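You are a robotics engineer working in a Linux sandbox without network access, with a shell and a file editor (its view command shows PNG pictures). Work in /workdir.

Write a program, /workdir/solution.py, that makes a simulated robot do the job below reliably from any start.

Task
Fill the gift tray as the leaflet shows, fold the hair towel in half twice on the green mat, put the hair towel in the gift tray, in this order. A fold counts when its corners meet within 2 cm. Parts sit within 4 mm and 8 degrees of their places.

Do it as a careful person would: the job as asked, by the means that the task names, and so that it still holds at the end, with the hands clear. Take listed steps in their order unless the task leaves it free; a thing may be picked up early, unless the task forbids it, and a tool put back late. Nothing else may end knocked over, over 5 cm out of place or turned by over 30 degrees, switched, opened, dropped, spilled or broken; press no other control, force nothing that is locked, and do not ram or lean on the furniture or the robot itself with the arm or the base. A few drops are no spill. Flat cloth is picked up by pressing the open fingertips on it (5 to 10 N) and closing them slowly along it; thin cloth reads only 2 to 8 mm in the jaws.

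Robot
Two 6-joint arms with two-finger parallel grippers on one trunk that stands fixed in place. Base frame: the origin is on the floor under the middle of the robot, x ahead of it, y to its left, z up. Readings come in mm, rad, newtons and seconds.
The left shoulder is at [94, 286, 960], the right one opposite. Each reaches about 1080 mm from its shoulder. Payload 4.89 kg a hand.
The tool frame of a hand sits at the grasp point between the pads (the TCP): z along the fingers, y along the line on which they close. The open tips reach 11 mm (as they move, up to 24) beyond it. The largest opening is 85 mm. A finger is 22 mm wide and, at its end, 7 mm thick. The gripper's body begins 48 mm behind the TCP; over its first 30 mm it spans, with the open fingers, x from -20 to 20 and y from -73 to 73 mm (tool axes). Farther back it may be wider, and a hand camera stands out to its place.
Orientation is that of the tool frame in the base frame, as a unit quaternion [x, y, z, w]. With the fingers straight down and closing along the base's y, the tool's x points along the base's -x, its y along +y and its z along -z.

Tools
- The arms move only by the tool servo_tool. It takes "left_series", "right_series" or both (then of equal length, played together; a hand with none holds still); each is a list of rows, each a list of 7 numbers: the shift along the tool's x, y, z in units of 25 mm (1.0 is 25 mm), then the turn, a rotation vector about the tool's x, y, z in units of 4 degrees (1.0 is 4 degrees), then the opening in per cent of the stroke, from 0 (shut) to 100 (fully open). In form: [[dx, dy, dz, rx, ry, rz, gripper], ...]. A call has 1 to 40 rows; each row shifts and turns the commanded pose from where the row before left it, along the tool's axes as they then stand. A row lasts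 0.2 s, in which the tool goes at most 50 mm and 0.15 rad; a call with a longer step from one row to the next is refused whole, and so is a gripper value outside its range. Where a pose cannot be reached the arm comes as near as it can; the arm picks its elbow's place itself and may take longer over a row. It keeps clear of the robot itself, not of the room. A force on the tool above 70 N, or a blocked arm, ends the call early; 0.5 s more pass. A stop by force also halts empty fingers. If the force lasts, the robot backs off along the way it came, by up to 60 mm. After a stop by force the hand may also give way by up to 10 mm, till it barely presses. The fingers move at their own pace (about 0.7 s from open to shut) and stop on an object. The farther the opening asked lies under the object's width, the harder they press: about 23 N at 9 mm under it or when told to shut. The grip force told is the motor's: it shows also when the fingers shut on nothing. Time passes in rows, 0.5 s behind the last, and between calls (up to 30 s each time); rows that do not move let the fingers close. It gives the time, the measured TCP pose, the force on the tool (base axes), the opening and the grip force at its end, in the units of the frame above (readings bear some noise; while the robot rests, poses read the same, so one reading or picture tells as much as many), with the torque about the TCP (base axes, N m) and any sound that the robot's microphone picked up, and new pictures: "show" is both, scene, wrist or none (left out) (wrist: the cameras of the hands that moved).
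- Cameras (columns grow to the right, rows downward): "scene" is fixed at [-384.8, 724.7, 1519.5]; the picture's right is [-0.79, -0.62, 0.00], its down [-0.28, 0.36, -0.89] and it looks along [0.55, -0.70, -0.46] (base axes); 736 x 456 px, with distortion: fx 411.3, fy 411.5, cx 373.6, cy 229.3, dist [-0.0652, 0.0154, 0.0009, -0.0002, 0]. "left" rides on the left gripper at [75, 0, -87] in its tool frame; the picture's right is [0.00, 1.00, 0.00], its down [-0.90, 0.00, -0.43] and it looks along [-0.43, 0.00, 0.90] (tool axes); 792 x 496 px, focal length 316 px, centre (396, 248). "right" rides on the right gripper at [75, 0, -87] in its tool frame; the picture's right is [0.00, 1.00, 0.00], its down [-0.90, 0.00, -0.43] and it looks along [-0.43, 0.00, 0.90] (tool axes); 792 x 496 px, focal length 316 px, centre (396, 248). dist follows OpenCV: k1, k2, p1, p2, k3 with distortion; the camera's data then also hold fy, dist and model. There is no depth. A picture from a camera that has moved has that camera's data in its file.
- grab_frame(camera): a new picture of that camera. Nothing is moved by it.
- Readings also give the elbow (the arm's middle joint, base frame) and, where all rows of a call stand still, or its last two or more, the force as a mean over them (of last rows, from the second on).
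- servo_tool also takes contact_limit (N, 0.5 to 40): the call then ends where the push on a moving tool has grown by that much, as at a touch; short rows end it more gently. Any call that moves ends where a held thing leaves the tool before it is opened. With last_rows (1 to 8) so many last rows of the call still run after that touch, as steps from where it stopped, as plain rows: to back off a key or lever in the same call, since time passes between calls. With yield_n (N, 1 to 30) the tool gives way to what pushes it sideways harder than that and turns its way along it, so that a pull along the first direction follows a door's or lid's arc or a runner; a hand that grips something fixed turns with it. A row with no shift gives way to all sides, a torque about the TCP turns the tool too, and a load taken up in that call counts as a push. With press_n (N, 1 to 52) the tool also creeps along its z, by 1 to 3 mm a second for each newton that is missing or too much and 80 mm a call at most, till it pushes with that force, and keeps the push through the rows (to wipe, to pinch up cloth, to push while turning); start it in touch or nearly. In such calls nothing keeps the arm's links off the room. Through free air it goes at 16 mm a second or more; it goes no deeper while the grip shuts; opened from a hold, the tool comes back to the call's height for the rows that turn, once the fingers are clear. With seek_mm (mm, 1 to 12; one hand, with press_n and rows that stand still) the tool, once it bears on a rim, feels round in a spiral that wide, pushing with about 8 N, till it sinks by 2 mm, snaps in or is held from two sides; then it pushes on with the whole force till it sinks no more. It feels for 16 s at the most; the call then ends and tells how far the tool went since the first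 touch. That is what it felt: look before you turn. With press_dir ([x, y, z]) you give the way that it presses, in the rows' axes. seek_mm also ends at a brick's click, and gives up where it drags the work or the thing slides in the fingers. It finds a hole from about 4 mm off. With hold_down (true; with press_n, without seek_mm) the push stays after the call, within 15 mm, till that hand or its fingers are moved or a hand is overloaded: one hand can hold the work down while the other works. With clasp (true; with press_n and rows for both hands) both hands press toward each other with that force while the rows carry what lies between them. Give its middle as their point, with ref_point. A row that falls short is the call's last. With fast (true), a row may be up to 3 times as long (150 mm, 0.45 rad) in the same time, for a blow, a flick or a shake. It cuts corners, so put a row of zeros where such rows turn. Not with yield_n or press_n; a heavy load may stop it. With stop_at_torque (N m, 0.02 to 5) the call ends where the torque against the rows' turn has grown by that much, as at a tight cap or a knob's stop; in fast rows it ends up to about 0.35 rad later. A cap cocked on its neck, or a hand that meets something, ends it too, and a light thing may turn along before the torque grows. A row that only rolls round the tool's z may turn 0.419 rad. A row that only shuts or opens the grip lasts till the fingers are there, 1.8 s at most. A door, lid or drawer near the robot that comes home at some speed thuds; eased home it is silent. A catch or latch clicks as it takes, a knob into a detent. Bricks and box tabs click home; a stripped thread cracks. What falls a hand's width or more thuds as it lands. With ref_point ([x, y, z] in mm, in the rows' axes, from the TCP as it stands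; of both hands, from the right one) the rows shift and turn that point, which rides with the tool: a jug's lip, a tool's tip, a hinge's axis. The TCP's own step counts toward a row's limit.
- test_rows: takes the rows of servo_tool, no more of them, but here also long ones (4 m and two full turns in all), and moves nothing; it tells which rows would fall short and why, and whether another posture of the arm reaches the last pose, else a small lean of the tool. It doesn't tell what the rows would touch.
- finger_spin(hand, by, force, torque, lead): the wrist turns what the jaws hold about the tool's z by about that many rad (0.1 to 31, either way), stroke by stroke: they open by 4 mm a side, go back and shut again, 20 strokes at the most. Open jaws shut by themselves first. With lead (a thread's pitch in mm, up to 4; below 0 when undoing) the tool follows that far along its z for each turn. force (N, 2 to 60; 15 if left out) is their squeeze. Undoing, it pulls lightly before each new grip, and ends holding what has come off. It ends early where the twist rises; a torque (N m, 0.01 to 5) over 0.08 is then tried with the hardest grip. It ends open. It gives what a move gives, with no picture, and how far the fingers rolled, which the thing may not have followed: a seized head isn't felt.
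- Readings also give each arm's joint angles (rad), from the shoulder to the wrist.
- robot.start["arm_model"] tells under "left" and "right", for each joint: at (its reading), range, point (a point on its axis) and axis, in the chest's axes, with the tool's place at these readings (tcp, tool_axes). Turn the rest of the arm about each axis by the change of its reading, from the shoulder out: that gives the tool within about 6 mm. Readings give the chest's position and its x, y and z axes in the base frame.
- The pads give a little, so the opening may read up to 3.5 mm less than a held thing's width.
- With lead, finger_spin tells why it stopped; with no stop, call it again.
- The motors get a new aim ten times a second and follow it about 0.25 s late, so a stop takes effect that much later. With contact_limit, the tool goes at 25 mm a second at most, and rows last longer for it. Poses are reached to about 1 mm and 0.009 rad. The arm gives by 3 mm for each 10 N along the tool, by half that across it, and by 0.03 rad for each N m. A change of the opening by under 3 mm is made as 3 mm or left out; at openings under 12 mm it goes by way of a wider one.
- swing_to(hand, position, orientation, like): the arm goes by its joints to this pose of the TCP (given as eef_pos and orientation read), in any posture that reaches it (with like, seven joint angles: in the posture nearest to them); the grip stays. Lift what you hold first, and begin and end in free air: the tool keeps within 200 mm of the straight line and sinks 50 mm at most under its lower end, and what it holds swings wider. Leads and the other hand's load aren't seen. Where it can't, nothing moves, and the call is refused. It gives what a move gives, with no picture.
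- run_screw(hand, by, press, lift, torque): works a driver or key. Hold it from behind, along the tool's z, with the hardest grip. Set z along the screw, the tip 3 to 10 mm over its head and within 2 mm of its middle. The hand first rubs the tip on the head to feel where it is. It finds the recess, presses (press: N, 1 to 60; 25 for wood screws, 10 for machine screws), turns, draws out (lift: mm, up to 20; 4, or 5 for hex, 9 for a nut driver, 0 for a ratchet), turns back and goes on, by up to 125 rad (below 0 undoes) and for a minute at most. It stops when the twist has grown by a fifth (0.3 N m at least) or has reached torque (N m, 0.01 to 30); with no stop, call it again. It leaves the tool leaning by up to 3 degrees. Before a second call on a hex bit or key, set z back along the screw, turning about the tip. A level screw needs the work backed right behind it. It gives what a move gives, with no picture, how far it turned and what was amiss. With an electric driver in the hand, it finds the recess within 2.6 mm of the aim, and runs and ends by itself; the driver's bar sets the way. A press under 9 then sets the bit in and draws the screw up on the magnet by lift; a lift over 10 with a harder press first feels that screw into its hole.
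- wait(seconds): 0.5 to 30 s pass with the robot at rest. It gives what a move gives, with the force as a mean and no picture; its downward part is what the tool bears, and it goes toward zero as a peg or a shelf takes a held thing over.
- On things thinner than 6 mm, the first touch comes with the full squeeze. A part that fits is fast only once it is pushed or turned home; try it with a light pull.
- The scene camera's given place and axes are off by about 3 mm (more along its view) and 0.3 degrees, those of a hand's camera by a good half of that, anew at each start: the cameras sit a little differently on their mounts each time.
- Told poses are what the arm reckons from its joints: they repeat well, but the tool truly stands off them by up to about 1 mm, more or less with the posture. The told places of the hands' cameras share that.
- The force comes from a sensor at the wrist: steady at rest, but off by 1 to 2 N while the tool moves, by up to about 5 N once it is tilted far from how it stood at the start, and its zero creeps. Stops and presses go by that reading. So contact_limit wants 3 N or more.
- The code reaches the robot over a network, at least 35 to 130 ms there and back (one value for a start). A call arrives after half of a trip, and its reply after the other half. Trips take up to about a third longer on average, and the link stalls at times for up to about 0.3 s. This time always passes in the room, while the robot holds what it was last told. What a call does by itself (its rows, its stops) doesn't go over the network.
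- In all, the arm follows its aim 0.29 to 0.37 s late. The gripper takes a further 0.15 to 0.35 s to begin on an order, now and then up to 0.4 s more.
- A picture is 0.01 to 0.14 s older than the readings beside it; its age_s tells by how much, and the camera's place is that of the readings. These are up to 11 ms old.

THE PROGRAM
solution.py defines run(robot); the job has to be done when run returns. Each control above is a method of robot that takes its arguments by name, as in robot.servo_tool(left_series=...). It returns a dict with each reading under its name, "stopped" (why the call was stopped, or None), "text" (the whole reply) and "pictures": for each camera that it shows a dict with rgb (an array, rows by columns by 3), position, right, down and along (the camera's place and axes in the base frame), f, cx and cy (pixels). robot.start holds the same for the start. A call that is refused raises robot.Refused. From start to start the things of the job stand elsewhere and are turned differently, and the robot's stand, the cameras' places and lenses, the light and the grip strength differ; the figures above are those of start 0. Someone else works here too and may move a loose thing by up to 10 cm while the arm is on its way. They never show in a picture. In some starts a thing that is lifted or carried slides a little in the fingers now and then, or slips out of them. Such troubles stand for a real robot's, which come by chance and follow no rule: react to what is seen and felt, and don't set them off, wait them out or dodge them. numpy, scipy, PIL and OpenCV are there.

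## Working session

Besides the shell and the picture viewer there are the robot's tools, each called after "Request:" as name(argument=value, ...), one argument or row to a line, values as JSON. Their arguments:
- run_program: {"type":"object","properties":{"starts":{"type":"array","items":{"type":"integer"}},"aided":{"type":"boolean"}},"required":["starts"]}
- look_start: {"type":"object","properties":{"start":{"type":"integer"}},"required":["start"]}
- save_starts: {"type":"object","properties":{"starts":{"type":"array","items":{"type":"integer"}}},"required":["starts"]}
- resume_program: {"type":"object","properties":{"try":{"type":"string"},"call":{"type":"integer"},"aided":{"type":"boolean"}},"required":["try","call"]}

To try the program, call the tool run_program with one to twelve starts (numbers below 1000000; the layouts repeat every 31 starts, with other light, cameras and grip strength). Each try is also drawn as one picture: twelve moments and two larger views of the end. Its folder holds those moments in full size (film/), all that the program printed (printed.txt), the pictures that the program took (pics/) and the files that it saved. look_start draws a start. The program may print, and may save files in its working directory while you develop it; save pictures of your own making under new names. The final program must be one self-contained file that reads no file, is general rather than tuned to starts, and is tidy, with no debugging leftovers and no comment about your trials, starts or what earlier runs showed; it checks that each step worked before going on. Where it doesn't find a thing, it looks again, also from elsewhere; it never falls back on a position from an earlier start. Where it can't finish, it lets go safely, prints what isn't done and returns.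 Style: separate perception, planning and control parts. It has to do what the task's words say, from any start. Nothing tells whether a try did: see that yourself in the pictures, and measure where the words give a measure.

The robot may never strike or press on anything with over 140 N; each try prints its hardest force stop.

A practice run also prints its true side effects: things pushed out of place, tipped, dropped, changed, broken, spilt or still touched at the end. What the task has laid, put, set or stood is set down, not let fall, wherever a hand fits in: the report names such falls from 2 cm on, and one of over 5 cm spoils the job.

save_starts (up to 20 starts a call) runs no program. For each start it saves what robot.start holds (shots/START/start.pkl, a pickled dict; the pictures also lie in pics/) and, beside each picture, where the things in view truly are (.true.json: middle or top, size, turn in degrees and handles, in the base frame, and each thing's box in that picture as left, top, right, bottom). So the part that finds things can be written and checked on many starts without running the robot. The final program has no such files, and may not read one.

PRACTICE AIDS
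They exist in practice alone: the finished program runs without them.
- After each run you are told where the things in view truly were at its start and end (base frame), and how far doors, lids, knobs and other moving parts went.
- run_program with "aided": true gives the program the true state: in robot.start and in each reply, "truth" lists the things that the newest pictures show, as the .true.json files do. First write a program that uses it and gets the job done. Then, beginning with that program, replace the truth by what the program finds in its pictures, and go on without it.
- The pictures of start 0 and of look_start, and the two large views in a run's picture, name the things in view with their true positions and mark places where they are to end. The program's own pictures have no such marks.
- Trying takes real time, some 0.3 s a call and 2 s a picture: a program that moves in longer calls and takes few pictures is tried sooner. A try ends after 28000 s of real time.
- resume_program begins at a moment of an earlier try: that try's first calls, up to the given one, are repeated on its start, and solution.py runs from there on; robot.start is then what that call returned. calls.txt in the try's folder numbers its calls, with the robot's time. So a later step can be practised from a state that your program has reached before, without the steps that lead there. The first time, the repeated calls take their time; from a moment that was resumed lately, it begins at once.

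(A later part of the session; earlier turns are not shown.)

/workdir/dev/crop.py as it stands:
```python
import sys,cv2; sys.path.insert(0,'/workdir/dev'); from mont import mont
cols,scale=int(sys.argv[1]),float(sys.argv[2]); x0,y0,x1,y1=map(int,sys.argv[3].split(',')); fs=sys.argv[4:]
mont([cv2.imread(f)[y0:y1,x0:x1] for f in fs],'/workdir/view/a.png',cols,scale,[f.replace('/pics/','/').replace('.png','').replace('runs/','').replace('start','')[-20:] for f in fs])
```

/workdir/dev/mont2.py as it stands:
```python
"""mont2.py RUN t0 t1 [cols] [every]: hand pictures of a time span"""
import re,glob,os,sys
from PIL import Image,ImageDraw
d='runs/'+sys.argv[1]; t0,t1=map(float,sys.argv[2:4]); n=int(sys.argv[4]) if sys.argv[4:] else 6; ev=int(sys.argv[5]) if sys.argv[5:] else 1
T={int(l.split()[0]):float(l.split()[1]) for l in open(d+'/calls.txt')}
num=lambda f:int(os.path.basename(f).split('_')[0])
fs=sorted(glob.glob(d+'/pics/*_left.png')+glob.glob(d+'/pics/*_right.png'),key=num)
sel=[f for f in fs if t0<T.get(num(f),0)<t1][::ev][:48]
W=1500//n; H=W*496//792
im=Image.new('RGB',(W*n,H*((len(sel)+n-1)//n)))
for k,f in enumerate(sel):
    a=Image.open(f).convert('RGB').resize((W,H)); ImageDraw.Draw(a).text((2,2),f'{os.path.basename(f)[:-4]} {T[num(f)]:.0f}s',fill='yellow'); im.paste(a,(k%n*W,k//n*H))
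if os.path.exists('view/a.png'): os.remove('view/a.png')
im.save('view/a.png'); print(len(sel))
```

```bash
cd /workdir && cat src/g_towel.py
```

```text
class Folder:
    """Spreads the towel, folds it twice and tows it into the tray, going by what it looks like after each step."""

    LOOK_HEIGHT, CLOSE_HEIGHT = 450.0, 240.0
    STEPS = 90
    # The towel's width and length after no, one and two folds, and by how much each may be off.
    SHAPES = (((TOWEL_WIDTH, TOWEL_LENGTH), (13, 36)),
              ((TOWEL_WIDTH / 2 + 5, TOWEL_LENGTH + 7), (9, 14)),
              ((TOWEL_WIDTH / 2 + 8, TOWEL_LENGTH / 2 + 4), (16, 28)))
    # At each stage: the corners to look at, the top layer's height, and the widest gap between edges that will do.
    # The gap is well under 2 cm, as the corners themselves lie farther apart than the edges that show from above.
    CHECKS = {1: ("Folded once", (1, 2), MAT_TOP + 9, 14.5),
              2: ("Folded twice", (1,), MAT_TOP + 16, 13.5),
              3: ("In the tray", (1,), TRAY_FLOOR + 16, 13.5)}

    def __init__(self, hands, bench):
        self.hands, self.bench, self.room = hands, bench, hands.room
        self.place = plan_place(self.room.mat)
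        self.watcher = self.room.nearest(self.place.o)[0]
        self.expected, self.away = self.room.mat.o, self.place.u
        self.held, self.missed = [], []
        self.share = 0.0  # of the towel's face that showed before it was last spread
        self.stage = 0  # the number of folds made; 3 once the towel is in the tray
        self.rejected = [0] * 4  # how often the folds were found untrue at each stage
        self.fruitless = 0  # grows with the steps that have led to no fold

    def finish(self):
        """Go on till the towel lies folded in the tray."""
        corners = self.room.mat.corners(np.array(MAT_SIZE) - 120)
        spot = min(corners, key=lambda xy: length(xy - self.room.arms[self.watcher].base[:2]))
        self.hands.calibrate(self.watcher, spot, self.LOOK_HEIGHT)
        for _ in range(self.STEPS):
            try:
                note_step(self)
                if self.step():
                    return
            except Setback as setback:
                print(f"Trying again: {setback}")
                self.fruitless += 2
                self.lay_back()
        raise Setback("the towel did not come to lie folded in the tray")

    def step(self):
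        """Do what the towel's present shape calls for; True once it lies neatly in the tray."""
        cloth = self.inspect()
        sheet = cloth.sheet(self.away)
        note_cloth(self, cloth, sheet)
        shapes = self.SHAPES[:self.stage + 1] if sheet else []
        folds = next((k for k, shape in enumerate(shapes) if sheet.measures(*shape)), None)
        if cloth.on_tray:
            self.bench.look_at_tray()
            in_bay = folds == 2 and self.room.tray.moved(BAY, 0).holds(sheet.corners, np.add(BAY_SIZE, 40)).all()
            if in_bay and self.is_neat(sheet, 3):
                return True
        elif folds is not None and self.is_neat(sheet, folds):
            if (self.fold_lengthwise, self.fold_crosswise, self.stow)[folds](sheet):
                self.stage, self.fruitless = folds + 1, 0
                return False
        bundled, self.stage = self.stage > 0 and cloth.share < 0.4, 0
        if bundled or cloth.on_tray or self.fruitless >= (14 if cloth.share > 0.8 else 10):
            self.fruitless = 0
            self.fetch(cloth)
        else:
            self.fruitless += 1
            self.open_out(cloth)
        return False

    def inspect(self):
        """The towel's outline, from more than one place where a first view does not hold all of it."""
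        hands, room, views, target = self.hands, self.room, [], self.expected
        sights = [room.tray.o, room.mat.point(0, -150), room.mat.point(0, 150), room.mat.o]
        for attempt, sight in enumerate(sights):
            watchers = [self.watcher] if length(target - self.place.o) < 250 else HANDS
            hand = hands.face(target, self.LOOK_HEIGHT + 20 * attempt, [bearing(self.away), 0.0], watchers,
                              slants=(10, 17, 24, 32, 40), lead=10.0)
            self.shut_fingers()
            views.append(hands.view(hand))
            cloth = Cloth(views, room.mat, room.tray)
            if cloth.found and cloth.hidden.mean() < 0.01:
                break
            target = cloth.outline[cloth.hidden].mean(0) if cloth.found else sight
        if not cloth.found:
            raise Setback("the towel is not to be seen")
        self.expected = cloth.centre
        return cloth

    def shut_fingers(self):
        """Shut any open fingers. A towel that has stayed on one of them moves with it, and is taken off."""
        hands = self.hands
        before = {hand: hands.picture(hand) for hand in HANDS if hands.jaws[hand] > 0}
        if before:
            hands.set_jaws(dict.fromkeys(before, 0.0), rest=3)
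        for hand, picture in before.items():
            if hands.holds_cloth(hand) or stirring(picture, hands.picture(hand)) > 0.06:
                self.unhook(hand)
                raise Setback("the towel had caught on a finger")

    def look_closely(self, xy):
        return self.hands.look(xy, self.CLOSE_HEIGHT, bearing(self.away) + np.array([0, 90, -90, 180]) * DEG, lead=8.0)

    def is_neat(self, sheet, stage):
        """Whether the towel lies flat and the folds made so far are true, as seen from close above."""
        leeway = 0.5 * sum(self.rejected)
        neat = sheet.rounded < (13, 10, 15, 18)[stage] + 4 * leeway
        neat &= stage < 2 or sheet.sides[2] < TOWEL_LENGTH / 2 + 11 + leeway
        if neat and stage > 0:
            name, open_corners, z, limit = self.CHECKS[stage]
            corners = map(sheet.corner, open_corners)
            gap = max(corner_spread(self.look_closely(c.tip - 40 * c.outward), c, z) + note_close(self, stage, sheet) for c in corners)
            print(f"{name}: the towel's edges are {gap:.0f} mm apart at its corners.")
            neat = gap < limit + leeway
        note('' if neat else ' REJECT', end='')
        self.rejected[stage] += stage > 0 and not neat
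        return neat

    def take(self, grips, height, openings, lean=(0.0, 0.0)):
        """Pinch the cloth at each grip, feeling for it from a height; each opening is tried in turn."""
        hands = self.hands
        hands.travel([{h: grip.shifted(height * UP) for h, grip in grips.items()}], dict.fromkeys(grips, openings[0]))
        for hand, grip in grips.items():
            hands.feel(hand, pressed(grip), 4)
        for hand, grip in grips.items():
            further = list(openings[1:])
            while not hands.pinch(hand, lean):
                note_held(self, f'MISS {hand[0]} {hands.opening(hand)}')
                if not further:
                    self.missed.append(grip.p[:2])
                    raise Setback("the fingers did not get hold of the towel")
                hands.set_jaws({hand: NIP}, rest=1)
                hands.move({hand: [grip.raised(hands.aim[hand].p[2] + 20)]}, 100)
                hands.set_jaws({hand: further.pop(0)}, rest=1)
                hands.feel(hand, pressed(grip), 4)
        self.missed = []

    def carry(self, ways, speed):
        """Move hands that hold the towel, and see that they still do."""
        self.hands.move(ways, speed, eased=True)
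        if not all(self.hands.holds_cloth(hand) for hand in ways):
            raise Setback("the towel slipped from the fingers")

    def slide(self, start, goal):
        """Push the towel over the mat with two fingertips."""
        hands = self.hands
        hand, first, last = plan_slide(self.room, start, goal)
        hands.travel([{hand: first}], {hand: 70})
        note_held(self, f'slide {hand[0]} {start.local(goal.o).round()} {wrap(goal.yaw - start.yaw) / DEG:.0f}')
        hands.feel(hand, pressed(first), 3)
        hands.move({hand: [last.raised(hands.aim[hand].p[2])]}, 70, eased=True,
                   press_n=3, press_dir=[float(v) for v in -first.R[2]])
        hands.move({hand: [hands.aim[hand].raised(SAFE)]}, 120)
        self.expected = goal.o
        self.held = [(goal.point(*start.local(xy)), times) for xy, times in self.held]

    def open_out(self, cloth):
        """Lift the towel by two corners, stretch the cloth between them and trail it on to the mat."""
        hands, place = self.hands, self.place
        pairs = corner_pairs(cloth, place, self.held, self.missed)
        astray = length(cloth.centre - place.o) > 40
        plan = plan_opening(self.room, place, pairs[:1] if astray else pairs[:5])
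        if plan is None:
            return self.slide(Frame(cloth.centre, place.yaw), place.moved(0, 0, 0 if astray else 30 * DEG))
        both, half = plan

        def ways(half, part):
            return {spreading.hand: spreading.way(half)[part] for spreading in both}

        doubled = cloth.share < min(0.66, self.share + 0.06)
        openings = (NIP, NIP + 3, NIP + 7, PINCH) if doubled else (PINCH, GRASP)
        self.take({spreading.hand: spreading.grip for spreading in both}, 45, openings)
        self.share = 0.0 if doubled else cloth.share
        note('nip' * doubled, end='')
        note_open(self, both)
        self.carry({spreading.hand: [spreading.grip.raised(SAFE)] for spreading in both}, 150)
        self.carry(ways(half, np.s_[:1]), 150)
        widest = 176 if doubled and min(hands.opening(h) for h in HANDS) <= 4.2 else 195
        hands.play(hands.tracks(ways(widest, np.s_[:1]), 12), contact_limit=3.5)
        tips = [hands.pose(h).p + FINGER_TIP * hands.pose(h).R[:, 2] for h in HANDS]
        half = min(length(tips[0] - tips[1]) / 2 - 2, widest)
        note_held(self, f'half {half:.0f}')
        self.carry(ways(half, np.s_[1:2]), 150)
        hands.move(ways(half, np.s_[2:]), 130, eased=True)
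        self.held = [(s.way(half)[-1].p[:2], times_held(s.grip.p[:2], self.held) + 1) for s in both]
        self.expected, self.away = place.o, place.u
        hands.set_jaws(dict.fromkeys(HANDS, 30), rest=1)
        hands.move({h: [drawn_back(hands.aim[h], 20, 90)] for h in HANDS}, 150)

    def fold_lengthwise(self, sheet):
        """Lift the towel by its long middle line, so that the halves hang together, and lay them down."""
        hands = self.hands
        plan = plan_lengthwise_fold(self.room, sheet, max(17 - 3 * self.rejected[1], 8))
        if plan is None:
            return False
        ways, strip = plan
        self.take({h: way[0] for h, way in ways.items()}, 14, (PINCH, GRASP))
        self.held, self.share = [(strip.point(-60, v), 2) for v in (190, -190)], 1.0
        note_held(self, 'f1')
        self.carry({h: way[1:-4] for h, way in ways.items()}, 120)
        self.carry({h: way[-4:] for h, way in ways.items()}, 120)
        self.expected, self.away = strip.o, strip.u
        hands.set_jaws({h: max(16, 2.75 * hands.opening(h) + 3) for h in HANDS}, rest=1)
        hands.move({h: [drawn_back(hands.aim[h], 35, 14)] for h in HANDS}, 100)
        hands.move({h: [drawn_back(hands.aim[h], 10, 70)] for h in HANDS}, 100, dict.fromkeys(HANDS, 36))
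        return True

    def fold_crosswise(self, strip):
        """Carry the left end of the strip over to the right one, and pull it on till the stripe lies in the fold."""
        hands = self.hands
        plan = plan_crosswise_fold(self.room, strip)
        if plan is None:
            return False
        hand = plan.hand
        self.held, self.share = [], 1.0
        self.take({hand: plan.grip}, 14, [GRASP], -strip.frame.v)
        note_held(self, f'f2 {note_f2}')
        pulled = self.pull_over(plan, 2 * STRIPE * strip.hem_left)
        note(f' pulled {pulled:.0f}', end='')
        self.expected = strip.frame.point(0, -TOWEL_LENGTH / 4)
        gone, jaws = (0, 5, 12, 18, 20), (20, 34, 46, 50, 50)
        releasing = [plan.pose(plan.SHORT - pulled - v, 34, opening) for v, opening in zip(gone, jaws)]
        hands.play({hand: releasing}, {hand: jaws})
        hands.move({hand: plan.away()[:2]}, 80)
        self.sweep(plan.frame)
        return True

    def pull_over(self, plan, late):
        """Carry the held end over, and pull it on till the ends meet; how far that was.

        The stripe comes up over the fold just as they do, or so much later where it lies beyond the middle.
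        """
        hand, spine = plan.hand, plan.frame.moved(-40, 205)
        for pulled in np.arange(0, plan.FARTHEST, plan.HOP):
            self.carry({hand: plan.hop(late + pulled) if pulled else plan.arc(late)}, 100 if pulled else 130)
            showing = stripe_showing(self.hands.view(hand), spine)
            if showing is None or showing > 0.75:
                to_go = np.interp(showing or 0, (0.75, 1.1, 2.5, 4.5), (8, 6.5, 5, 1))
                goal = np.interp(plan.roll, (0, 28), (0.8, 1)) * pulled + to_go
                if late:
                    self.carry({hand: plan.arc(late + pulled)[:1:-1] + plan.arc(goal - plan.HOP)[3:]}, 130)
                elif goal < pulled + 1:
                    return pulled
                self.carry({hand: plan.hop(goal)}, 100)
                return goal
        self.stage = 0
        self.carry({hand: plan.arc()[::-1] + [plan.grip.shifted(10 * UP)]}, 130)
        raise Setback("the stripe did not come up over the fold")

    def sweep(self, frame):
        """Brush forward any end that lies folded back on top."""
        plan = plan_sweep(self.room, frame)
        if plan:
            hand, way = plan
            self.hands.travel([{hand: way[0]}], {hand: 56})
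            self.hands.move({hand: way[1:]}, 80)

    def stow(self, packet):
        """Take the folded towel by its spine and tow it over the tray's wall into the bay."""
        hands, opening, onward = self.hands, 42.0, packet.frame.v
        self.bench.look_at_tray()
        tray = self.room.tray
        plan = plan_stowing(self.room, packet, tray)
        if plan is None:
            return False
        hand, ready, ways = plan
        hands.travel([{hand: ready}], {hand: opening})
        hands.feel(hand, ready.shifted(-16 * UP), 3, 20)
        hands.move({hand: [hands.aim[hand].shifted(at(-28 * onward, 1))]}, 60)
        jaws = np.r_[np.linspace(opening, 0, 7)[1:], 0, 0, 0]
        shut = opening - np.maximum(np.r_[opening, jaws[:-1]], 12)
        lower_finger_still = [hands.aim[hand].shifted(at(-0.354 * gone * onward, -0.27 * gone)) for gone in shut]
        hands.play({hand: lower_finger_still}, {hand: jaws})
        note_held(self, f'spine {hand[0]}')
        if hands.opening(hand) < 4:
            raise Setback("the fingers did not get hold of the folded towel")
        for way, speed in zip(ways, (100, 100, 60)):
            self.carry({hand: way}, speed)
        self.expected, self.away = tray.point(BAY, 0), tray.u
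        end = hands.aim[hand]
        hands.play({hand: [end.shifted(rise * UP) for rise in (0, 2, 5, 7, 7)]}, {hand: [20, 26, 32, 32, 32]})
        hands.move({hand: ways[-1][:1]}, 50, {hand: 50})
        hands.move({hand: ways[-1][1:]}, 100)
        return True

    def fetch(self, cloth):
        """Take the towel with one hand, wherever and however it lies, and trail it on to the mat."""
        hand, grip = plan_fetching(self.room, cloth, self.place, self.missed)
        self.take({hand: grip}, 70, (NIP, PINCH))
        note_held(self, 'fetch')
        self.held, self.share = [], 0.0
        self.put_down(hand, plan_trailing(self.room, hand, grip, self.place))

    def unhook(self, hand):
        """Trail the towel on to the mat, hold it there with the other hand, and draw the caught finger out of it."""
        hands, helper = self.hands, other_hand(hand)
        way, grip, out = plan_unhooking(self.room, hand, hands.aim[hand], self.place)
        hands.travel([{hand: way[1]}])
        hands.move({hand: way[2:]}, 150, eased=True)
        hands.set_jaws({hand: 30})
        self.expected, self.away, self.held = self.place.o, self.place.u, []
        tracks = self.room.route(hands.aim, {helper: grip.raised(TABLE + 100)})
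        if tracks and hands.play(tracks, {helper: PINCH}):
            hands.feel(helper, pressed(grip), 4)
            hands.pinch(helper, (0.0, 0.0))
            note_held(self, 'pinned')
            hands.move({hand: [out]}, 60)

    def put_down(self, hand, way):
        self.expected, self.away = self.place.o, self.place.u
        self.hands.move({hand: way}, 150, eased=True)
        self.hands.set_jaws({hand: 45})
        self.hands.rise(hand)

    def lay_back(self):
        """After a setback: trail what is still held on to the mat, let go and rise."""
        hands = self.hands
        for hand in sorted(HANDS, key=lambda h: (hands.holds_cloth(h), hands.aim[h].p[2])):
            with contextlib.suppress(Setback):
                alone = hands.holds_cloth(hand) and not hands.holds_cloth(other_hand(hand))
                if alone and hands.aim[hand].p[2] > TABLE + 70:
                    way = plan_trailing(self.room, hand, hands.aim[hand], self.place)
                    self.put_down(hand, way or [hands.aim[hand].raised(TABLE + 70)])
            with contextlib.suppress(Setback):
                hands.set_jaws({hand: max(hands.jaws[hand], 35)})
                hands.withdraw(hand)
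```

```bash
cd /workdir && cat src/e_control.py src/h_run.py
```

```text
# ================================================================= control

class Hands:
    """Turns poses in the base frame into servo rows and keeps the latest readings."""

    GIVE = 0.3  # mm that the arm yields along the tool for each newton

    def __init__(self, robot, room):
        self.robot, self.room = robot, room
        self.reply = robot.start
        self.aim = {h: self.pose(h) for h in HANDS}
        self.jaws = {h: min(self.opening(h), STROKE) for h in HANDS}
        self.camera_error = {h: np.zeros(3) for h in HANDS}
        self.gains = {}

    def pose(self, hand):
        return Pose(np.array(self.reply[hand + "_eef_pos"], float),
                    Rotation.from_quat(self.reply[hand + "_orientation"]).as_matrix())

    def opening(self, hand):
        return float(self.reply[hand + "_opening"])

    def force(self, hand):
        return np.array(self.reply[hand + "_wrist_force"], float)

    def picture(self, hand):
        return grab(self, hand)["pictures"][hand]

    def view(self, hand):
        settings = self.picture(hand), self.opening(hand), self.pose(hand).R @ self.camera_error[hand]
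        if self.gains.get(hand) is None and self.room.mat is not None:
            self.gains[hand] = white_balance(View(*settings), self.room.mat)
        return View(*settings, self.gains.get(hand))

    def rows(self, hand, poses, openings):
        rows, now = [], self.aim[hand]
        for pose, opening in zip(poses, openings):
            shift = now.R.T @ (pose.p - now.p) / 25.0
            spin = Rotation.from_matrix(now.R.T @ pose.R).as_rotvec(degrees=True) / 4.0
            rows.append([float(v) for v in (*shift, *spin, np.clip(opening / STROKE * 100, 0, 100))])
            now = pose
        return rows

    def play(self, tracks, jaws=None, **options):
        """Run the tracks, with one opening or one for each row in `jaws`; False if they were stopped."""
        if not self.room.allows_tracks(tracks, self.aim):
            note_fail(self, tracks)
            raise Setback("the arms cannot take that way")
        count = len(next(iter(tracks.values())))
        jaws = {h: np.broadcast_to((jaws or {}).get(h, self.jaws[h]), count) for h in tracks}
        for first in range(0, count, 40):
            part = slice(first, first + 40)
            series = {h + "_series": self.rows(h, tracks[h][part], jaws[h][part]) for h in tracks}
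            try:
                self.reply = self.robot.servo_tool(**series, **options)
            except self.robot.Refused as refusal:
                raise Setback(str(refusal)) from refusal
            for hand in tracks:
                aim, now = tracks[hand][part][-1], self.pose(hand)
                if "press_n" in options:
                    aim = now.shifted(-self.GIVE * options["press_n"] * UP)
                elif self.reply["stopped"] or length(aim.p - now.p) > 2.5 or aim.angle_to(now) > 0.02:
                    aim = now
                self.aim[hand], self.jaws[hand] = aim, float(jaws[hand][part][-1])
            if self.reply["stopped"]:
                note_stop(self, options)
                return False
        return True

    def tracks(self, ways, speed, eased=False):
        return make_tracks({h: [self.aim[h], *way] for h, way in ways.items()}, speed, eased)

    def move(self, ways, speed=240.0, jaws=None, eased=False, **options):
        """Go through each hand's waypoints; anything that stops the hands on the way is a setback."""
        if not self.play(self.tracks(ways, speed, eased), jaws, **options):
            raise Setback(self.reply["stopped"])

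    def feel(self, hand, goal, limit, speed=25.0):
        """Go toward a pose till the hand meets something; True if it did."""
        return not self.play(self.tracks({hand: [goal]}, speed), contact_limit=limit)

    def set_jaws(self, openings, rows=1, rest=2):
        """Change the openings over so many rows, with the hands at rest."""
        jaws = {h: np.r_[np.linspace(self.jaws[h], v, rows + 1)[1:], [v] * rest] for h, v in openings.items()}
        return self.play({h: [self.aim[h]] * (rows + rest) for h in openings}, jaws)

    def travel(self, choices, jaws=None):
        """Go to the first of the given sets of goals that can be reached, with any other hand out of the way."""
        room = self.room
        rests = {h: room.rest(h) for h in HANDS}
        idle = {h: rest for h, rest in rests.items() if length(self.aim[h].p - rest.p) > 5}
        for goals in choices:
            if not room.allows({**rests, **goals}, room.SPARE / 2):
                continue
            legs = [room.route(self.aim, {**idle, **goals})]
            if None in legs:
                legs = [room.route(self.aim, rests), room.route(rests, goals)]
            if None not in legs:
                if not all(self.play(tracks, jaws) for tracks in legs):
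                    raise Setback(self.reply["stopped"])
                return goals
        raise Setback("no way to get there")

    def rise(self, hand):
        """Rise from the table, drawing the arm in where it is at the end of its reach."""
        now = self.aim[hand]
        for rise in (SAFE - now.p[2]) * UP - np.outer([0, 30, 60], at(self.room.outward(hand, now.p[:2]), 0.0)):
            tracks = self.tracks({hand: [now.shifted(rise)]}, 100)
            if rise[2] > 0 and self.room.allows_tracks(tracks, self.aim):
                self.play(tracks)
                break

    def withdraw(self, hand):
        """Rise and, where there is a way, go to rest."""
        self.rise(hand)
        tracks = self.room.route(self.aim, {hand: self.room.rest(hand)})
        if tracks:
            self.play(tracks)

    def retire(self):
        """Open the fingers and take both hands well away from the work."""
        for hand in sorted(HANDS, key=lambda h: -self.aim[h].p[2]):
            with contextlib.suppress(Setback):
                self.set_jaws({hand: max(self.opening(hand) + 12, 35)})
                self.withdraw(hand)

    def face(self, target, height, yaws, hands=HANDS, slants=(0, 10, 20, 30, 40), lead=12.0, jaws=None):
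        """Bring a camera as straight above a point on the table as the arms allow; the hand that bears it."""
        choices = [{h: viewpoint(target, height, yaw, toward, slant * DEG, lead * DEG)}
                   for slant in slants for h in self.room.nearest(target, hands) for yaw in yaws
                   for toward in (heading(yaw), self.room.outward(h, target))]
        hand, = self.travel(choices, jaws)
        return hand

    def look(self, *where, **how):
        return self.view(self.face(*where, **how))

    def look_around(self, target, height):
        """Views of a point on the table that slant in from three sides."""
        sights = [(h, bearing(self.room.outward(h, target)) + yaw * DEG, lean * DEG)
                  for lean in (0, 15, 30) for h in self.room.nearest(target) for yaw in (0, 180, 45, -45)]
        for hand, yaw, lean in sights:
            sides = heading(yaw + np.array([120, 0, -120]) * DEG).T
            ways = np.tan(lean) * self.room.outward(hand, target) + 0.3 * sides
            poses = [viewpoint(target, height, yaw, unit(way), np.arctan(length(way)), 0.0) for way in ways]
            if self.room.allows_legs({hand: poses}):
                return [self.view(*self.travel([{hand: pose}], {hand: 0.0})) for pose in poses]
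        return []

    def calibrate(self, hand, spot, height):
        """Find the camera's offset on its mount: it changes sides when the hand turns round under it."""
        ahead = bearing(spot - self.room.arms[hand].base[:2])
        views, axes = [], []
        for side in (1, -1):
            yaws = ahead + side * np.array([90, 70, 110]) * DEG
            views.append(self.look(spot, height, yaws, [hand], slants=[0], lead=0.0))
            axes.append(self.pose(hand).R[:2, :2])
        shift = view_shift(*views, Frame(spot, ahead), 0.4 * height)
        if shift is not None:
            self.camera_error[hand][:2] += np.linalg.solve(axes[0] - axes[1], shift)

    def pinch(self, hand, lean):
        """Press the open fingers on the cloth and shut them, the one toward `lean` staying put; True if they hold."""
        start, opening = self.aim[hand], self.jaws[hand]
        jaws = np.r_[np.linspace(opening, 0, 11)[1:], 0, 0]
        shut = opening - np.maximum(np.r_[opening, jaws[:-1]], 10)
        shut_fully = self.play({hand: [start.shifted(at(lean, 0.0) * gone / 2) for gone in shut]}, {hand: jaws},
                               press_n=7, press_dir=[float(v) for v in -start.R[2]])
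        return shut_fully and self.holds_cloth(hand) and self.opening(hand) > 2.8

    def holds_cloth(self, hand):
        return self.jaws[hand] == 0 and 1.2 < self.opening(hand) < 19


def run(robot):
    hands = Hands(robot, Room(robot.start))
    bench = Bench(hands)
    missing, stowed = PARTS, False
    try:
        bench.survey()
        filler = Filler(hands, bench)
        missing = filler.fill()
        Folder(hands, bench).finish()
        stowed = True
        missing = filler.fill()
    except Exception as trouble:  # whatever it is, the hands have to let go and the job has to be reported
        print(f"Giving up: {trouble}")
    hands.retire()
    undone = [f"the {part.name} is not in its place" for part in missing]
    if not stowed:
        undone.append("the towel does not lie folded in the tray")
    print("Not done: " + "; ".join(undone) if undone else "Done.")
```

```bash
cd /workdir && python3 dev/mont2.py 058_start1003 2200 2470 5 && cat runs/058_start1003/printed.txt | tail -30 && ls runs/059_start1003 runs/059_start1003/pics | head -50; cat runs/059_start1003/printed.txt
```

```text
11
Trying again: the fingers did not get hold of the towel
Trying again: the towel hangs from the fingers
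Trying again: the fingers did not get hold of the towel
Trying again: the fingers did not get hold of the towel
Trying again: stopped in row 4 (left hand): the held thing left the tool; the commanded pose is now the measured one
Trying again: the fingers did not get hold of the towel
Trying again: the fingers did not get hold of the towel
Trying again: the fingers did not get hold of the towel
Trying again: the fingers did not get hold of the towel
Trying again: the fingers did not get hold of the towel
Trying again: the fingers did not get hold of the towel
Trying again: the fingers did not get hold of the towel
Trying again: the fingers did not get hold of the towel
Trying again: the fingers did not get hold of the towel
Trying again: the fingers did not get hold of the towel
Trying again: the fingers did not get hold of the towel
Trying again: the fingers did not get hold of the towel
Trying again: the towel is not to be seen
Trying again: the towel is not to be seen
Trying again: the towel is not to be seen
Trying again: the fingers did not get hold of the towel
Trying again: the fingers did not get hold of the towel
Trying again: the arms cannot take that way
Trying again: the towel slipped from the fingers
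Folded once: the towel's edges are 9 mm apart at its corners.
Folded twice: the towel's edges are 10 mm apart at its corners.
Folded once: the towel's edges are 6 mm apart at its corners.
Folded twice: the towel's edges are 12 mm apart at its corners.
In the tray: the towel's edges are 11 mm apart at its corners.
Done.
runs/059_start1003:
calls.txt
film
film.png
pics
printed.txt
solution.py

runs/059_start1003/pics:
314_right.json
314_right.png
315_right.json
315_right.png
319_left.json
319_left.png
320_right.json
320_right.png
322_left.json
322_left.png
323_right.json
323_right.png
342_scene.json
342_scene.png
344_left.json
344_left.png
345_right.json
345_right.png
347_left.json
347_left.png
348_right.json
348_right.png
367_scene.json
367_scene.png
369_left.json
369_left.png
370_right.json
370_right.png
372_left.json
372_left.png
373_right.json
373_right.png
390_scene.json
390_scene.png
 st0.00 st0.31 unhook r35,0,0,0,0,0  pinned [8.8]; [-2.0, 1.0, -1.0] 8.8 [-1.0, 9.0, -4.0] 8.8 [0.0, 30.0, -13.0] 10.0 [-2.0, 1.0, -2.0] 0.0 [-2.0, 2.0, -2.0] 0.0 [-2.0, 4.0, -3.0] 0.0Setback the towel had caught on a finger
[[406.0, -430.0, 705.0], [513.0, -494.0, 591.0], [419.0, -539.0, 825.0], [451.0, -483.0, 1085.0]]
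 st0.00 st0.25 unhook r35,0,0,0,0,0  pinned [5.6]; [-2.0, 1.0, -1.0] 5.6 [-1.0, 1.0, -1.0] 5.6 [-2.0, 5.0, -3.0] 6.4 [-1.0, 15.0, -9.0] 7.2 [-1.0, 17.0, -10.0] 0.8 [1.0, 32.0, -20.0] 2.8Setback the towel had caught on a finger
 STOP <module>:74>run:2169>lay_back:2065>withdraw:1413 stopped in row 6 (left hand): the force on the tool passed its limit a {'l': ([775, -193, 810], [-16.0, -22.0, 21.0]), 'r': ([607, -466, 1036], [17.0, 26.0, -17.0])}
[[559.0, -458.0, 650.0], [645.0, -494.0, 537.0], [594.0, -536.0, 765.0], [585.0, -499.0, 1033.0]]
 st0.00 st0.27 unhook r35,0,0,0,0,0  pinned [4.8]; [-2.0, 1.0, -1.0] 4.8 [-1.0, 5.0, -1.0] 5.2 [-1.0, 15.0, -7.0] 4.4 STOP shut_fingers:1837>unhook:2046>move:2165>move:1370 stopped in row 5 (left hand): the force on the tool passed its limit a {'l': ([792, -176, 782], [0.0, 0.0, 0.0]), 'r': ([792, -445, 919], [-1.0, 0.0, -0.0])}
Setback stopped in row 5 (left hand): the force on the tool passed its limit at 70 N (the readings are from after the stop); the commanded pose is now the measured one
[[368.0, -506.0, 706.0], [385.0, -497.0, 596.0], [435.0, -564.0, 827.0], [450.0, -484.0, 1082.0]]
```

View /workdir/view/a.png

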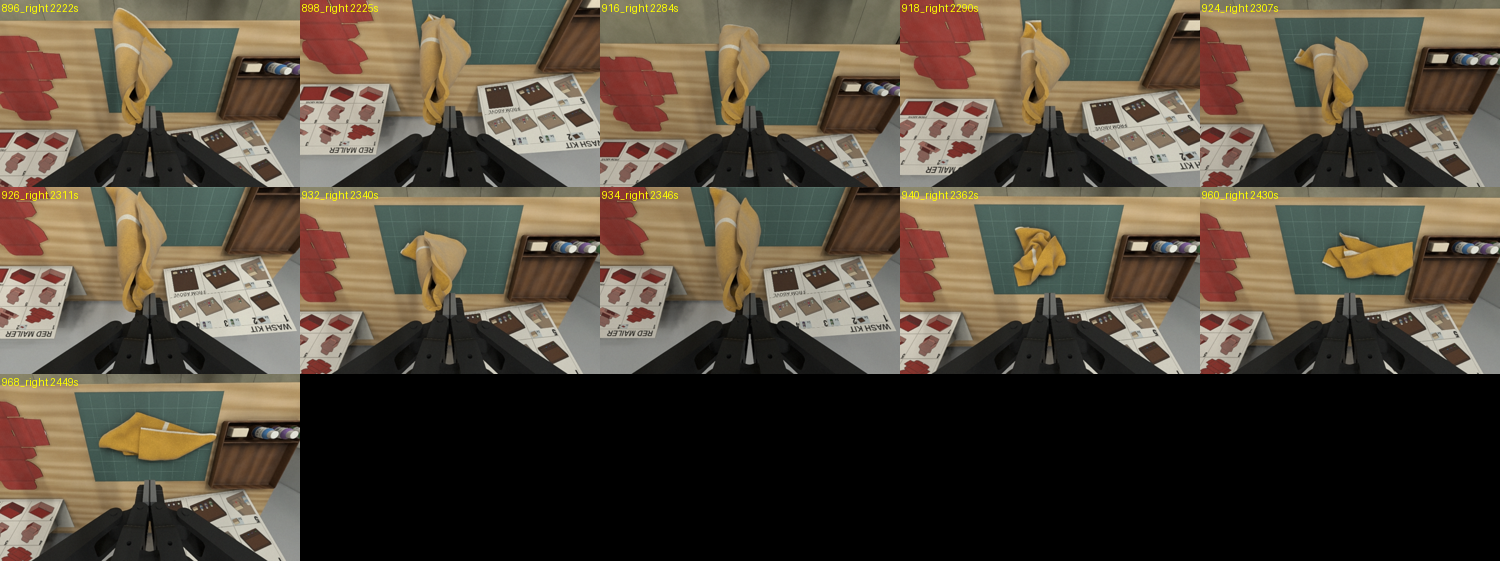

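```bash
cd /workdir/runs/058_start1003 && cat pics/934_right.json | head -c 900; echo; ls pics/*.png | wc -l; grep -c grab_frame calls.txt; python3 - <<'E'
import glob,os
fs=sorted(glob.glob('pics/*.png'),key=lambda f:int(os.path.basename(f).split('_')[0]))
gr=[l.split() for l in open('calls.txt') if 'grab_frame' in l]
fs=[f for f in fs if int(os.path.basename(f).split('_')[0])>0]
print(len(fs),len(gr))
for f,g in list(zip(fs[::-1],gr[::-1]))[::-1][-45:-15]: print(f,g[:2])
E
awk 'NR>=975 && NR<=1060 {printf "%s:%s%s ", $1,$2,($4=="grab_frame"?"G":"")}' calls.txt; wc -l calls.txt
```

```text
{"position": [789.8, -261.0, 1210.3], "right": [0.0002, 1.0, -0.0005], "down": [0.7691, 0.0002, 0.6391], "along": [0.6391, -0.0005, -0.7691], "f": 315.8, "cx": 396.0, "cy": 248.0, "age_s": 0.022}
190
187
187 187
pics/918_right.png ['849', '2094.9']
pics/924_right.png ['855', '2107.9']
pics/926_right.png ['857', '2109.7']
pics/932_right.png ['863', '2122.5']
pics/934_right.png ['865', '2124.2']
pics/940_right.png ['871', '2138.0']
pics/960_right.png ['890', '2198.2']
pics/968_right.png ['898', '2224.7']
pics/982_right.png ['912', '2268.8']
pics/997_right.png ['926', '2311.2']
pics/1011_right.png ['940', '2361.6']
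pics/1013_right.png ['942', '2363.9']
pics/1033_right.png ['961', '2430.2']
pics/1052_right.png ['980', '2490.9']
pics/1066_right.png ['994', '2541.5']
pics/1079_right.png ['1006', '2580.6']
pics/1081_right.png ['1008', '2584.1']
pics/1083_right.png ['1010', '2589.9']
pics/1088_right.png ['1015', '2603.8']
pics/1090_right.png ['1017', '2606.9']
pics/1092_right.png ['1019', '2610.1']
pics/1094_right.png ['1021', '2613.2']
pics/1096_right.png ['1023', '2616.4']
pics/1098_right.png ['1025', '2619.6']
pics/1100_right.png ['1027', '2622.7']
pics/1107_right.png ['1034', '2641.4']
pics/1109_right.png ['1036', '2644.9']
pics/1111_left.png ['1038', '2648.6']
pics/1119_right.png ['1046', '2676.8']
pics/1134_right.png ['1060', '2720.9']
975:2478.4 976:2482.8 977:2485.4 978:2486.9 979:2490.7 980:2490.9G 981:2495.7 982:2498.5 983:2501.4 984:2511.8 985:2520.1 986:2522.3 987:2525.3 988:2527.3 989:2530.2 990:2534.6 991:2536.4 992:2538.0 993:2541.4 994:2541.5G 995:2548.5 996:2550.2 997:2551.9 998:2560.7 999:2565.5 1000:2569.1 1001:2572.5 1002:2574.1 1003:2575.2 1004:2576.8 1005:2580.4 1006:2580.6G 1007:2584.0 1008:2584.1G 1009:2589.7 1010:2589.9G 1011:2593.6 1012:2595.5 1013:2599.3 1014:2603.7 1015:2603.8G 1016:2606.8 1017:2606.9G 1018:2609.9 1019:2610.1G 1020:2613.1 1021:2613.2G 1022:2616.3 1023:2616.4G 1024:2619.4 1025:2619.6G 1026:2622.6 1027:2622.7G 1028:2625.7 1029:2627.9 1030:2630.1 1031:2633.9 1032:2637.9 1033:2641.3 1034:2641.4G 1035:2644.8 1036:2644.9G 1037:2648.4 1038:2648.6G 1039:2654.4 1040:2657.8 1041:2662.6 1042:2670.6 1043:2672.6 1044:2674.4 1045:2676.7 1046:2676.8G 1047:2681.3 1048:2684.0 1049:2686.7 1050:2692.1 1051:2696.4 1052:2698.6 1053:2701.6 1054:2705.4 1055:2707.8 1056:2712.2 1057:2715.3 1058:2716.9 1059:2720.7 1060:2720.9G 1151 calls.txt
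```

```bash
cd /workdir/runs/058_start1003 && awk '$1>=840 && $1<=892 {printf "%s:%s%s ", $1,$2,($4=="grab_frame"?"G":"")}' calls.txt; echo; ls film; cat printed.txt | sort | uniq -c | sort -rn | cut -c1-170; cd /workdir; python3 dev/crop.py 3 1.0 250,130,560,400 runs/058_start1003/pics/{918,924,926,932,934,940}_right.png
```

```text
840:2077.8 841:2079.8 842:2084.2 843:2085.6 844:2087.5 845:2090.8 846:2092.9 847:2093.1G 848:2094.8 849:2094.9G 850:2098.2 851:2100.4 852:2104.2 853:2106.0 854:2107.8 855:2107.9G 856:2109.5 857:2109.7G 858:2113.2 859:2115.7 860:2118.7 861:2120.6 862:2122.4 863:2122.5G 864:2124.1 865:2124.2G 866:2127.8 867:2130.7 868:2133.4 869:2135.2 870:2137.9 871:2138.0G 872:2143.5 873:2146.0 874:2149.0 875:2154.6 876:2163.5 877:2165.7 878:2169.2 879:2171.2 880:2173.6 881:2175.6 882:2177.4 883:2185.9 884:2187.8 885:2189.6 886:2191.0 887:2192.0 888:2195.6 889:2198.1 890:2198.2G 891:2200.4 892:2204.0 
00_0s.png
01_79s.png
02_144s.png
03_287s.png
04_557s.png
05_763s.png
06_1043s.png
07_1287s.png
08_1760s.png
09_2417s.png
10_2684s.png
11_2981s.png
     17 Trying again: the fingers did not get hold of the towel
      3 Trying again: the towel is not to be seen
      3 Trying again: the towel hangs from the fingers
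      1 Trying again: the towel slipped from the fingers
      1 Trying again: the arms cannot take that way
      1 Trying again: stopped in row 4 (left hand): the held thing left the tool; the commanded pose is now the measured one
      1 In the tray: the towel's edges are 11 mm apart at its corners.
      1 Folded twice: the towel's edges are 8 mm apart at its corners.
      1 Folded twice: the towel's edges are 12 mm apart at its corners.
      1 Folded twice: the towel's edges are 10 mm apart at its corners.
      1 Folded once: the towel's edges are 9 mm apart at its corners.
      1 Folded once: the towel's edges are 6 mm apart at its corners.
      1 Folded once: the towel's edges are 10 mm apart at its corners.
      1 Done.
```

View /workdir/view/a.png

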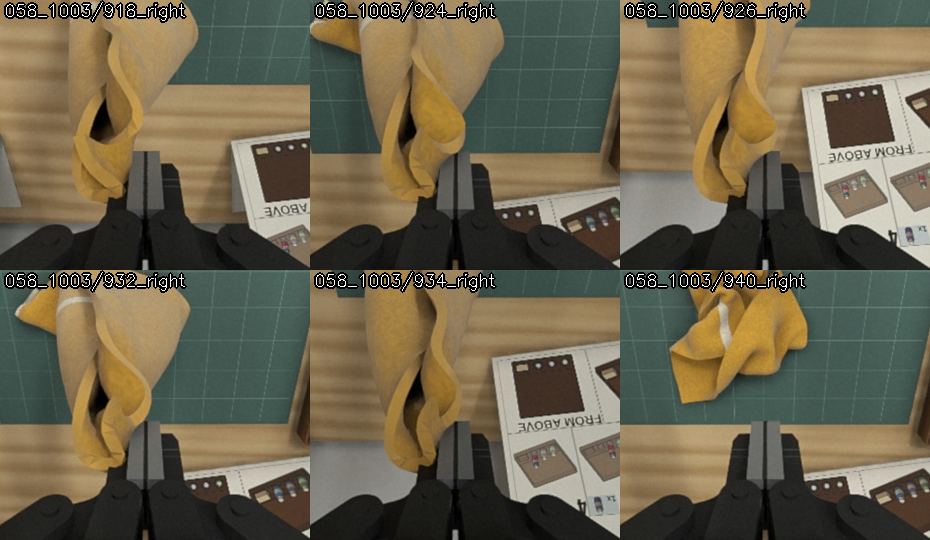

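```bash
cd /workdir
sed -n '/^def plan_unhooking/,/^def plan_fetching/p' src/d_plan2.py; sed -n '/^def plan_slide/,/^def /p;/^def plan_trailing/,/^def /p;/^def plan_place/,/^def /p' src/d_plan*.py; sed -n '/^def fingertips/,/^def /p;/^def pressed/,/^def /p;/^def tool_axes/,/^def /p;/^def swing/,/^def /p;/^def drawn_back/,/^def /p' src/*.py; cat dev/b.sh; cat dev/cfg.py
```

```text
def plan_unhooking(room, hand, start, place):
    """For a towel that is hooked on a finger: the way that trails it, the other hand's grip on it, and the way out."""
    options = itertools.product((35, 15), (0, -40, 40), (0, -80, 80, 130), (0, 20, 35), (0, 90, -90), (0, 90))
    for lean, slant, shift, reach, turned, across in options:
        line = place.moved(0, shift, SIDE[hand] * (90 + slant) * DEG)
        outward = {h: swing(room.outward(h, line.o), reach * DEG) for h in HANDS}
        axes = swing(-line.u, lean * DEG) @ outward[hand] @ tool_axes(place.yaw + turned * DEG)
        way = [start, fingertips(line.point(-140, 0), 420, axes), fingertips(line.point(140, 0), 25, axes)]
        out = way[-1].shifted(-250 * axes[:, 2])
        axes = swing(line.u, 15 * DEG) @ outward[other_hand(hand)] @ tool_axes(place.yaw + across * DEG)
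        grip = fingertips(line.point(-40, 0), 2, axes, PINCH)
        holding = {other_hand(hand): [grip.raised(SAFE), pressed(grip), pressed(grip)], hand: [way[-1], way[-1], out]}
        if room.has_footing(grip) and room.allows_legs(holding) and room.allows_legs({hand: way}):
            note(f' unhook {hand[0]}{lean},{slant},{shift},{reach},{turned},{across}', end='')
            return way, grip, out
    raise Setback("the towel hangs from the fingers")


def plan_fetching(room, cloth, place, missed):
def plan_place(mat):
    """The place for the open towel: across the robot, on the mat, and as near to the middle of the reach as it can be.

    Where that is across the mat as well, it lies between the table's front edge and the leaflet.
    """
    square = mat if abs(wrap(mat.yaw)) < 55 * DEG else mat.moved(16, 0).facing([1.0, 0.0], np.pi / 2)
    extent = np.abs(mat.facing(square.u, np.pi / 2).local(mat.corners(MAT_SIZE))).max(0)
    slack = np.maximum(extent - [TOWEL_WIDTH / 2, TOWEL_LENGTH / 2 + 6], 0)
    return square.moved(*np.clip(square.local([793.0, 0.0]), -slack, [slack[0], 0]))


@dataclass
class Spreading:
    """A hand's part in lifting the towel by two corners and trailing it on to a place, away (1) or back (-1)."""
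    hand: str
    grip: Pose
    axes: np.ndarray
    place: Frame
    sense: float

    def way(self, half):
        """Where the towel is stretched, where the trailing starts, and the trailing itself."""
        profile = [(-50 * self.sense, 320), (-176, 252), (-150, 236), (-94, 198), (88, 25), (114, 10)]
        return [fingertips(self.place.point(self.sense * u, SIDE[self.hand] * half), height, self.axes)
                for u, height in profile]

    def legs(self, half):
        """The whole way, from above the grip, for hands that start twice `half` apart."""
        above = self.grip.raised(SAFE)
        return [above, pressed(self.grip), above, *self.way(half)[:2], self.way(half)[0], *self.way(195)]


def times_held(xy, held):
def plan_slide(room, start, goal):
    """A hand, and the poses between which its spread fingers push the cloth from one frame to another."""
    for tilt, hand, about in itertools.product((0, 15, 30), room.nearest((start.o + goal.o) / 2), (0, 180)):
        axes = tool_axes(start.yaw + about * DEG, (-1) ** (about > 0) * tilt * DEG)
        first = Pose(at(start.o, TABLE + 75), axes)
        last = Pose(at(goal.o, TABLE + 75), turn(UP, wrap(goal.yaw - start.yaw)) @ axes)
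        if room.allows_legs(descents({hand: first}), {hand: [pressed(last), last.raised(SAFE)]}):
            return hand, first, last
    raise Setback("the towel is out of reach")


def plan_trailing(room, hand, start, place):
def plan_trailing(room, hand, start, place):
    """A way on which one hand lifts the towel till it hangs free and then trails it on to a place; or None."""
    onward, facing = unit(place.o - start.p[:2]), bearing(-start.R[:, 0])
    ends = [(0, 190), (0, -190), (80, 170), (80, -170), (-70, 170), (-70, -170), (100, 0), (-70, 0)]
    lines = sorted((place.point(*end) - place.o for end in ends), key=lambda line: unit(line) @ onward < -0.4)
    for line, height, lean, turned in itertools.product(lines, (420, 300), (0, 20, 35, 50), (0, 45, -45, 90, -90, 180)):
        axes = swing(room.outward(hand, place.o), lean * DEG) @ tool_axes(facing + turned * DEG)
        high = Pose(at(start.p[:2] - 60 * room.outward(hand, start.p[:2]), TABLE + height), axes)
        way = [start.raised(max(start.p[2], SAFE)), high,
               fingertips(place.o - 0.8 * line, height, axes), fingertips(place.o + line, 25, axes)]
        if room.allows({hand: way[-1]}, room.SPARE) and room.allows_legs({hand: way}):
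            return way
    return None


def plan_unhooking(room, hand, start, place):
def swing(direction, angle):
    """The turn that swings a downward finger's tip toward a level direction."""
    return turn(np.cross(at(direction, 0.0), UP), angle)


def tool_axes(yaw, tilt=0.0):
def tool_axes(yaw, tilt=0.0):
    """Fingers down, the camera facing `yaw`; `tilt` swings the fingertips that way too."""
    return swing(heading(yaw), tilt) @ turn(UP, yaw) @ np.diag([-1.0, 1.0, -1.0])


def other_hand(hand):
def fingertips(xy, height, axes, opening=4.0):
    """The pose that has the fingertips over a point, their lowest corner at a height above the table."""
    return Pose(at(xy - FINGER_TIP * axes[:2, 2], TABLE + height + finger_depth(axes, opening)), axes)


def drawn_back(pose, distance, rise):
def drawn_back(pose, distance, rise):
    """A pose that is higher and farther back from where the leaning fingers point."""
    return pose.shifted(at(-distance * unit(pose.R[:2, 2]), rise))


def pressed(grip):
def pressed(grip):
    """The lowest pose to which a hand may go when it feels for the cloth."""
    return grip.raised(MAT_TOP + finger_depth(grip.R, PINCH) - 6)


def descents(grips):
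# build solution.py from src/ (+ dev/note.py + extra debug files)
cd /workdir; cat src/*.py dev/note.py "$@" > solution.py; python3 -m py_compile solution.py; date
FILL, TMAX = True, 1500
```

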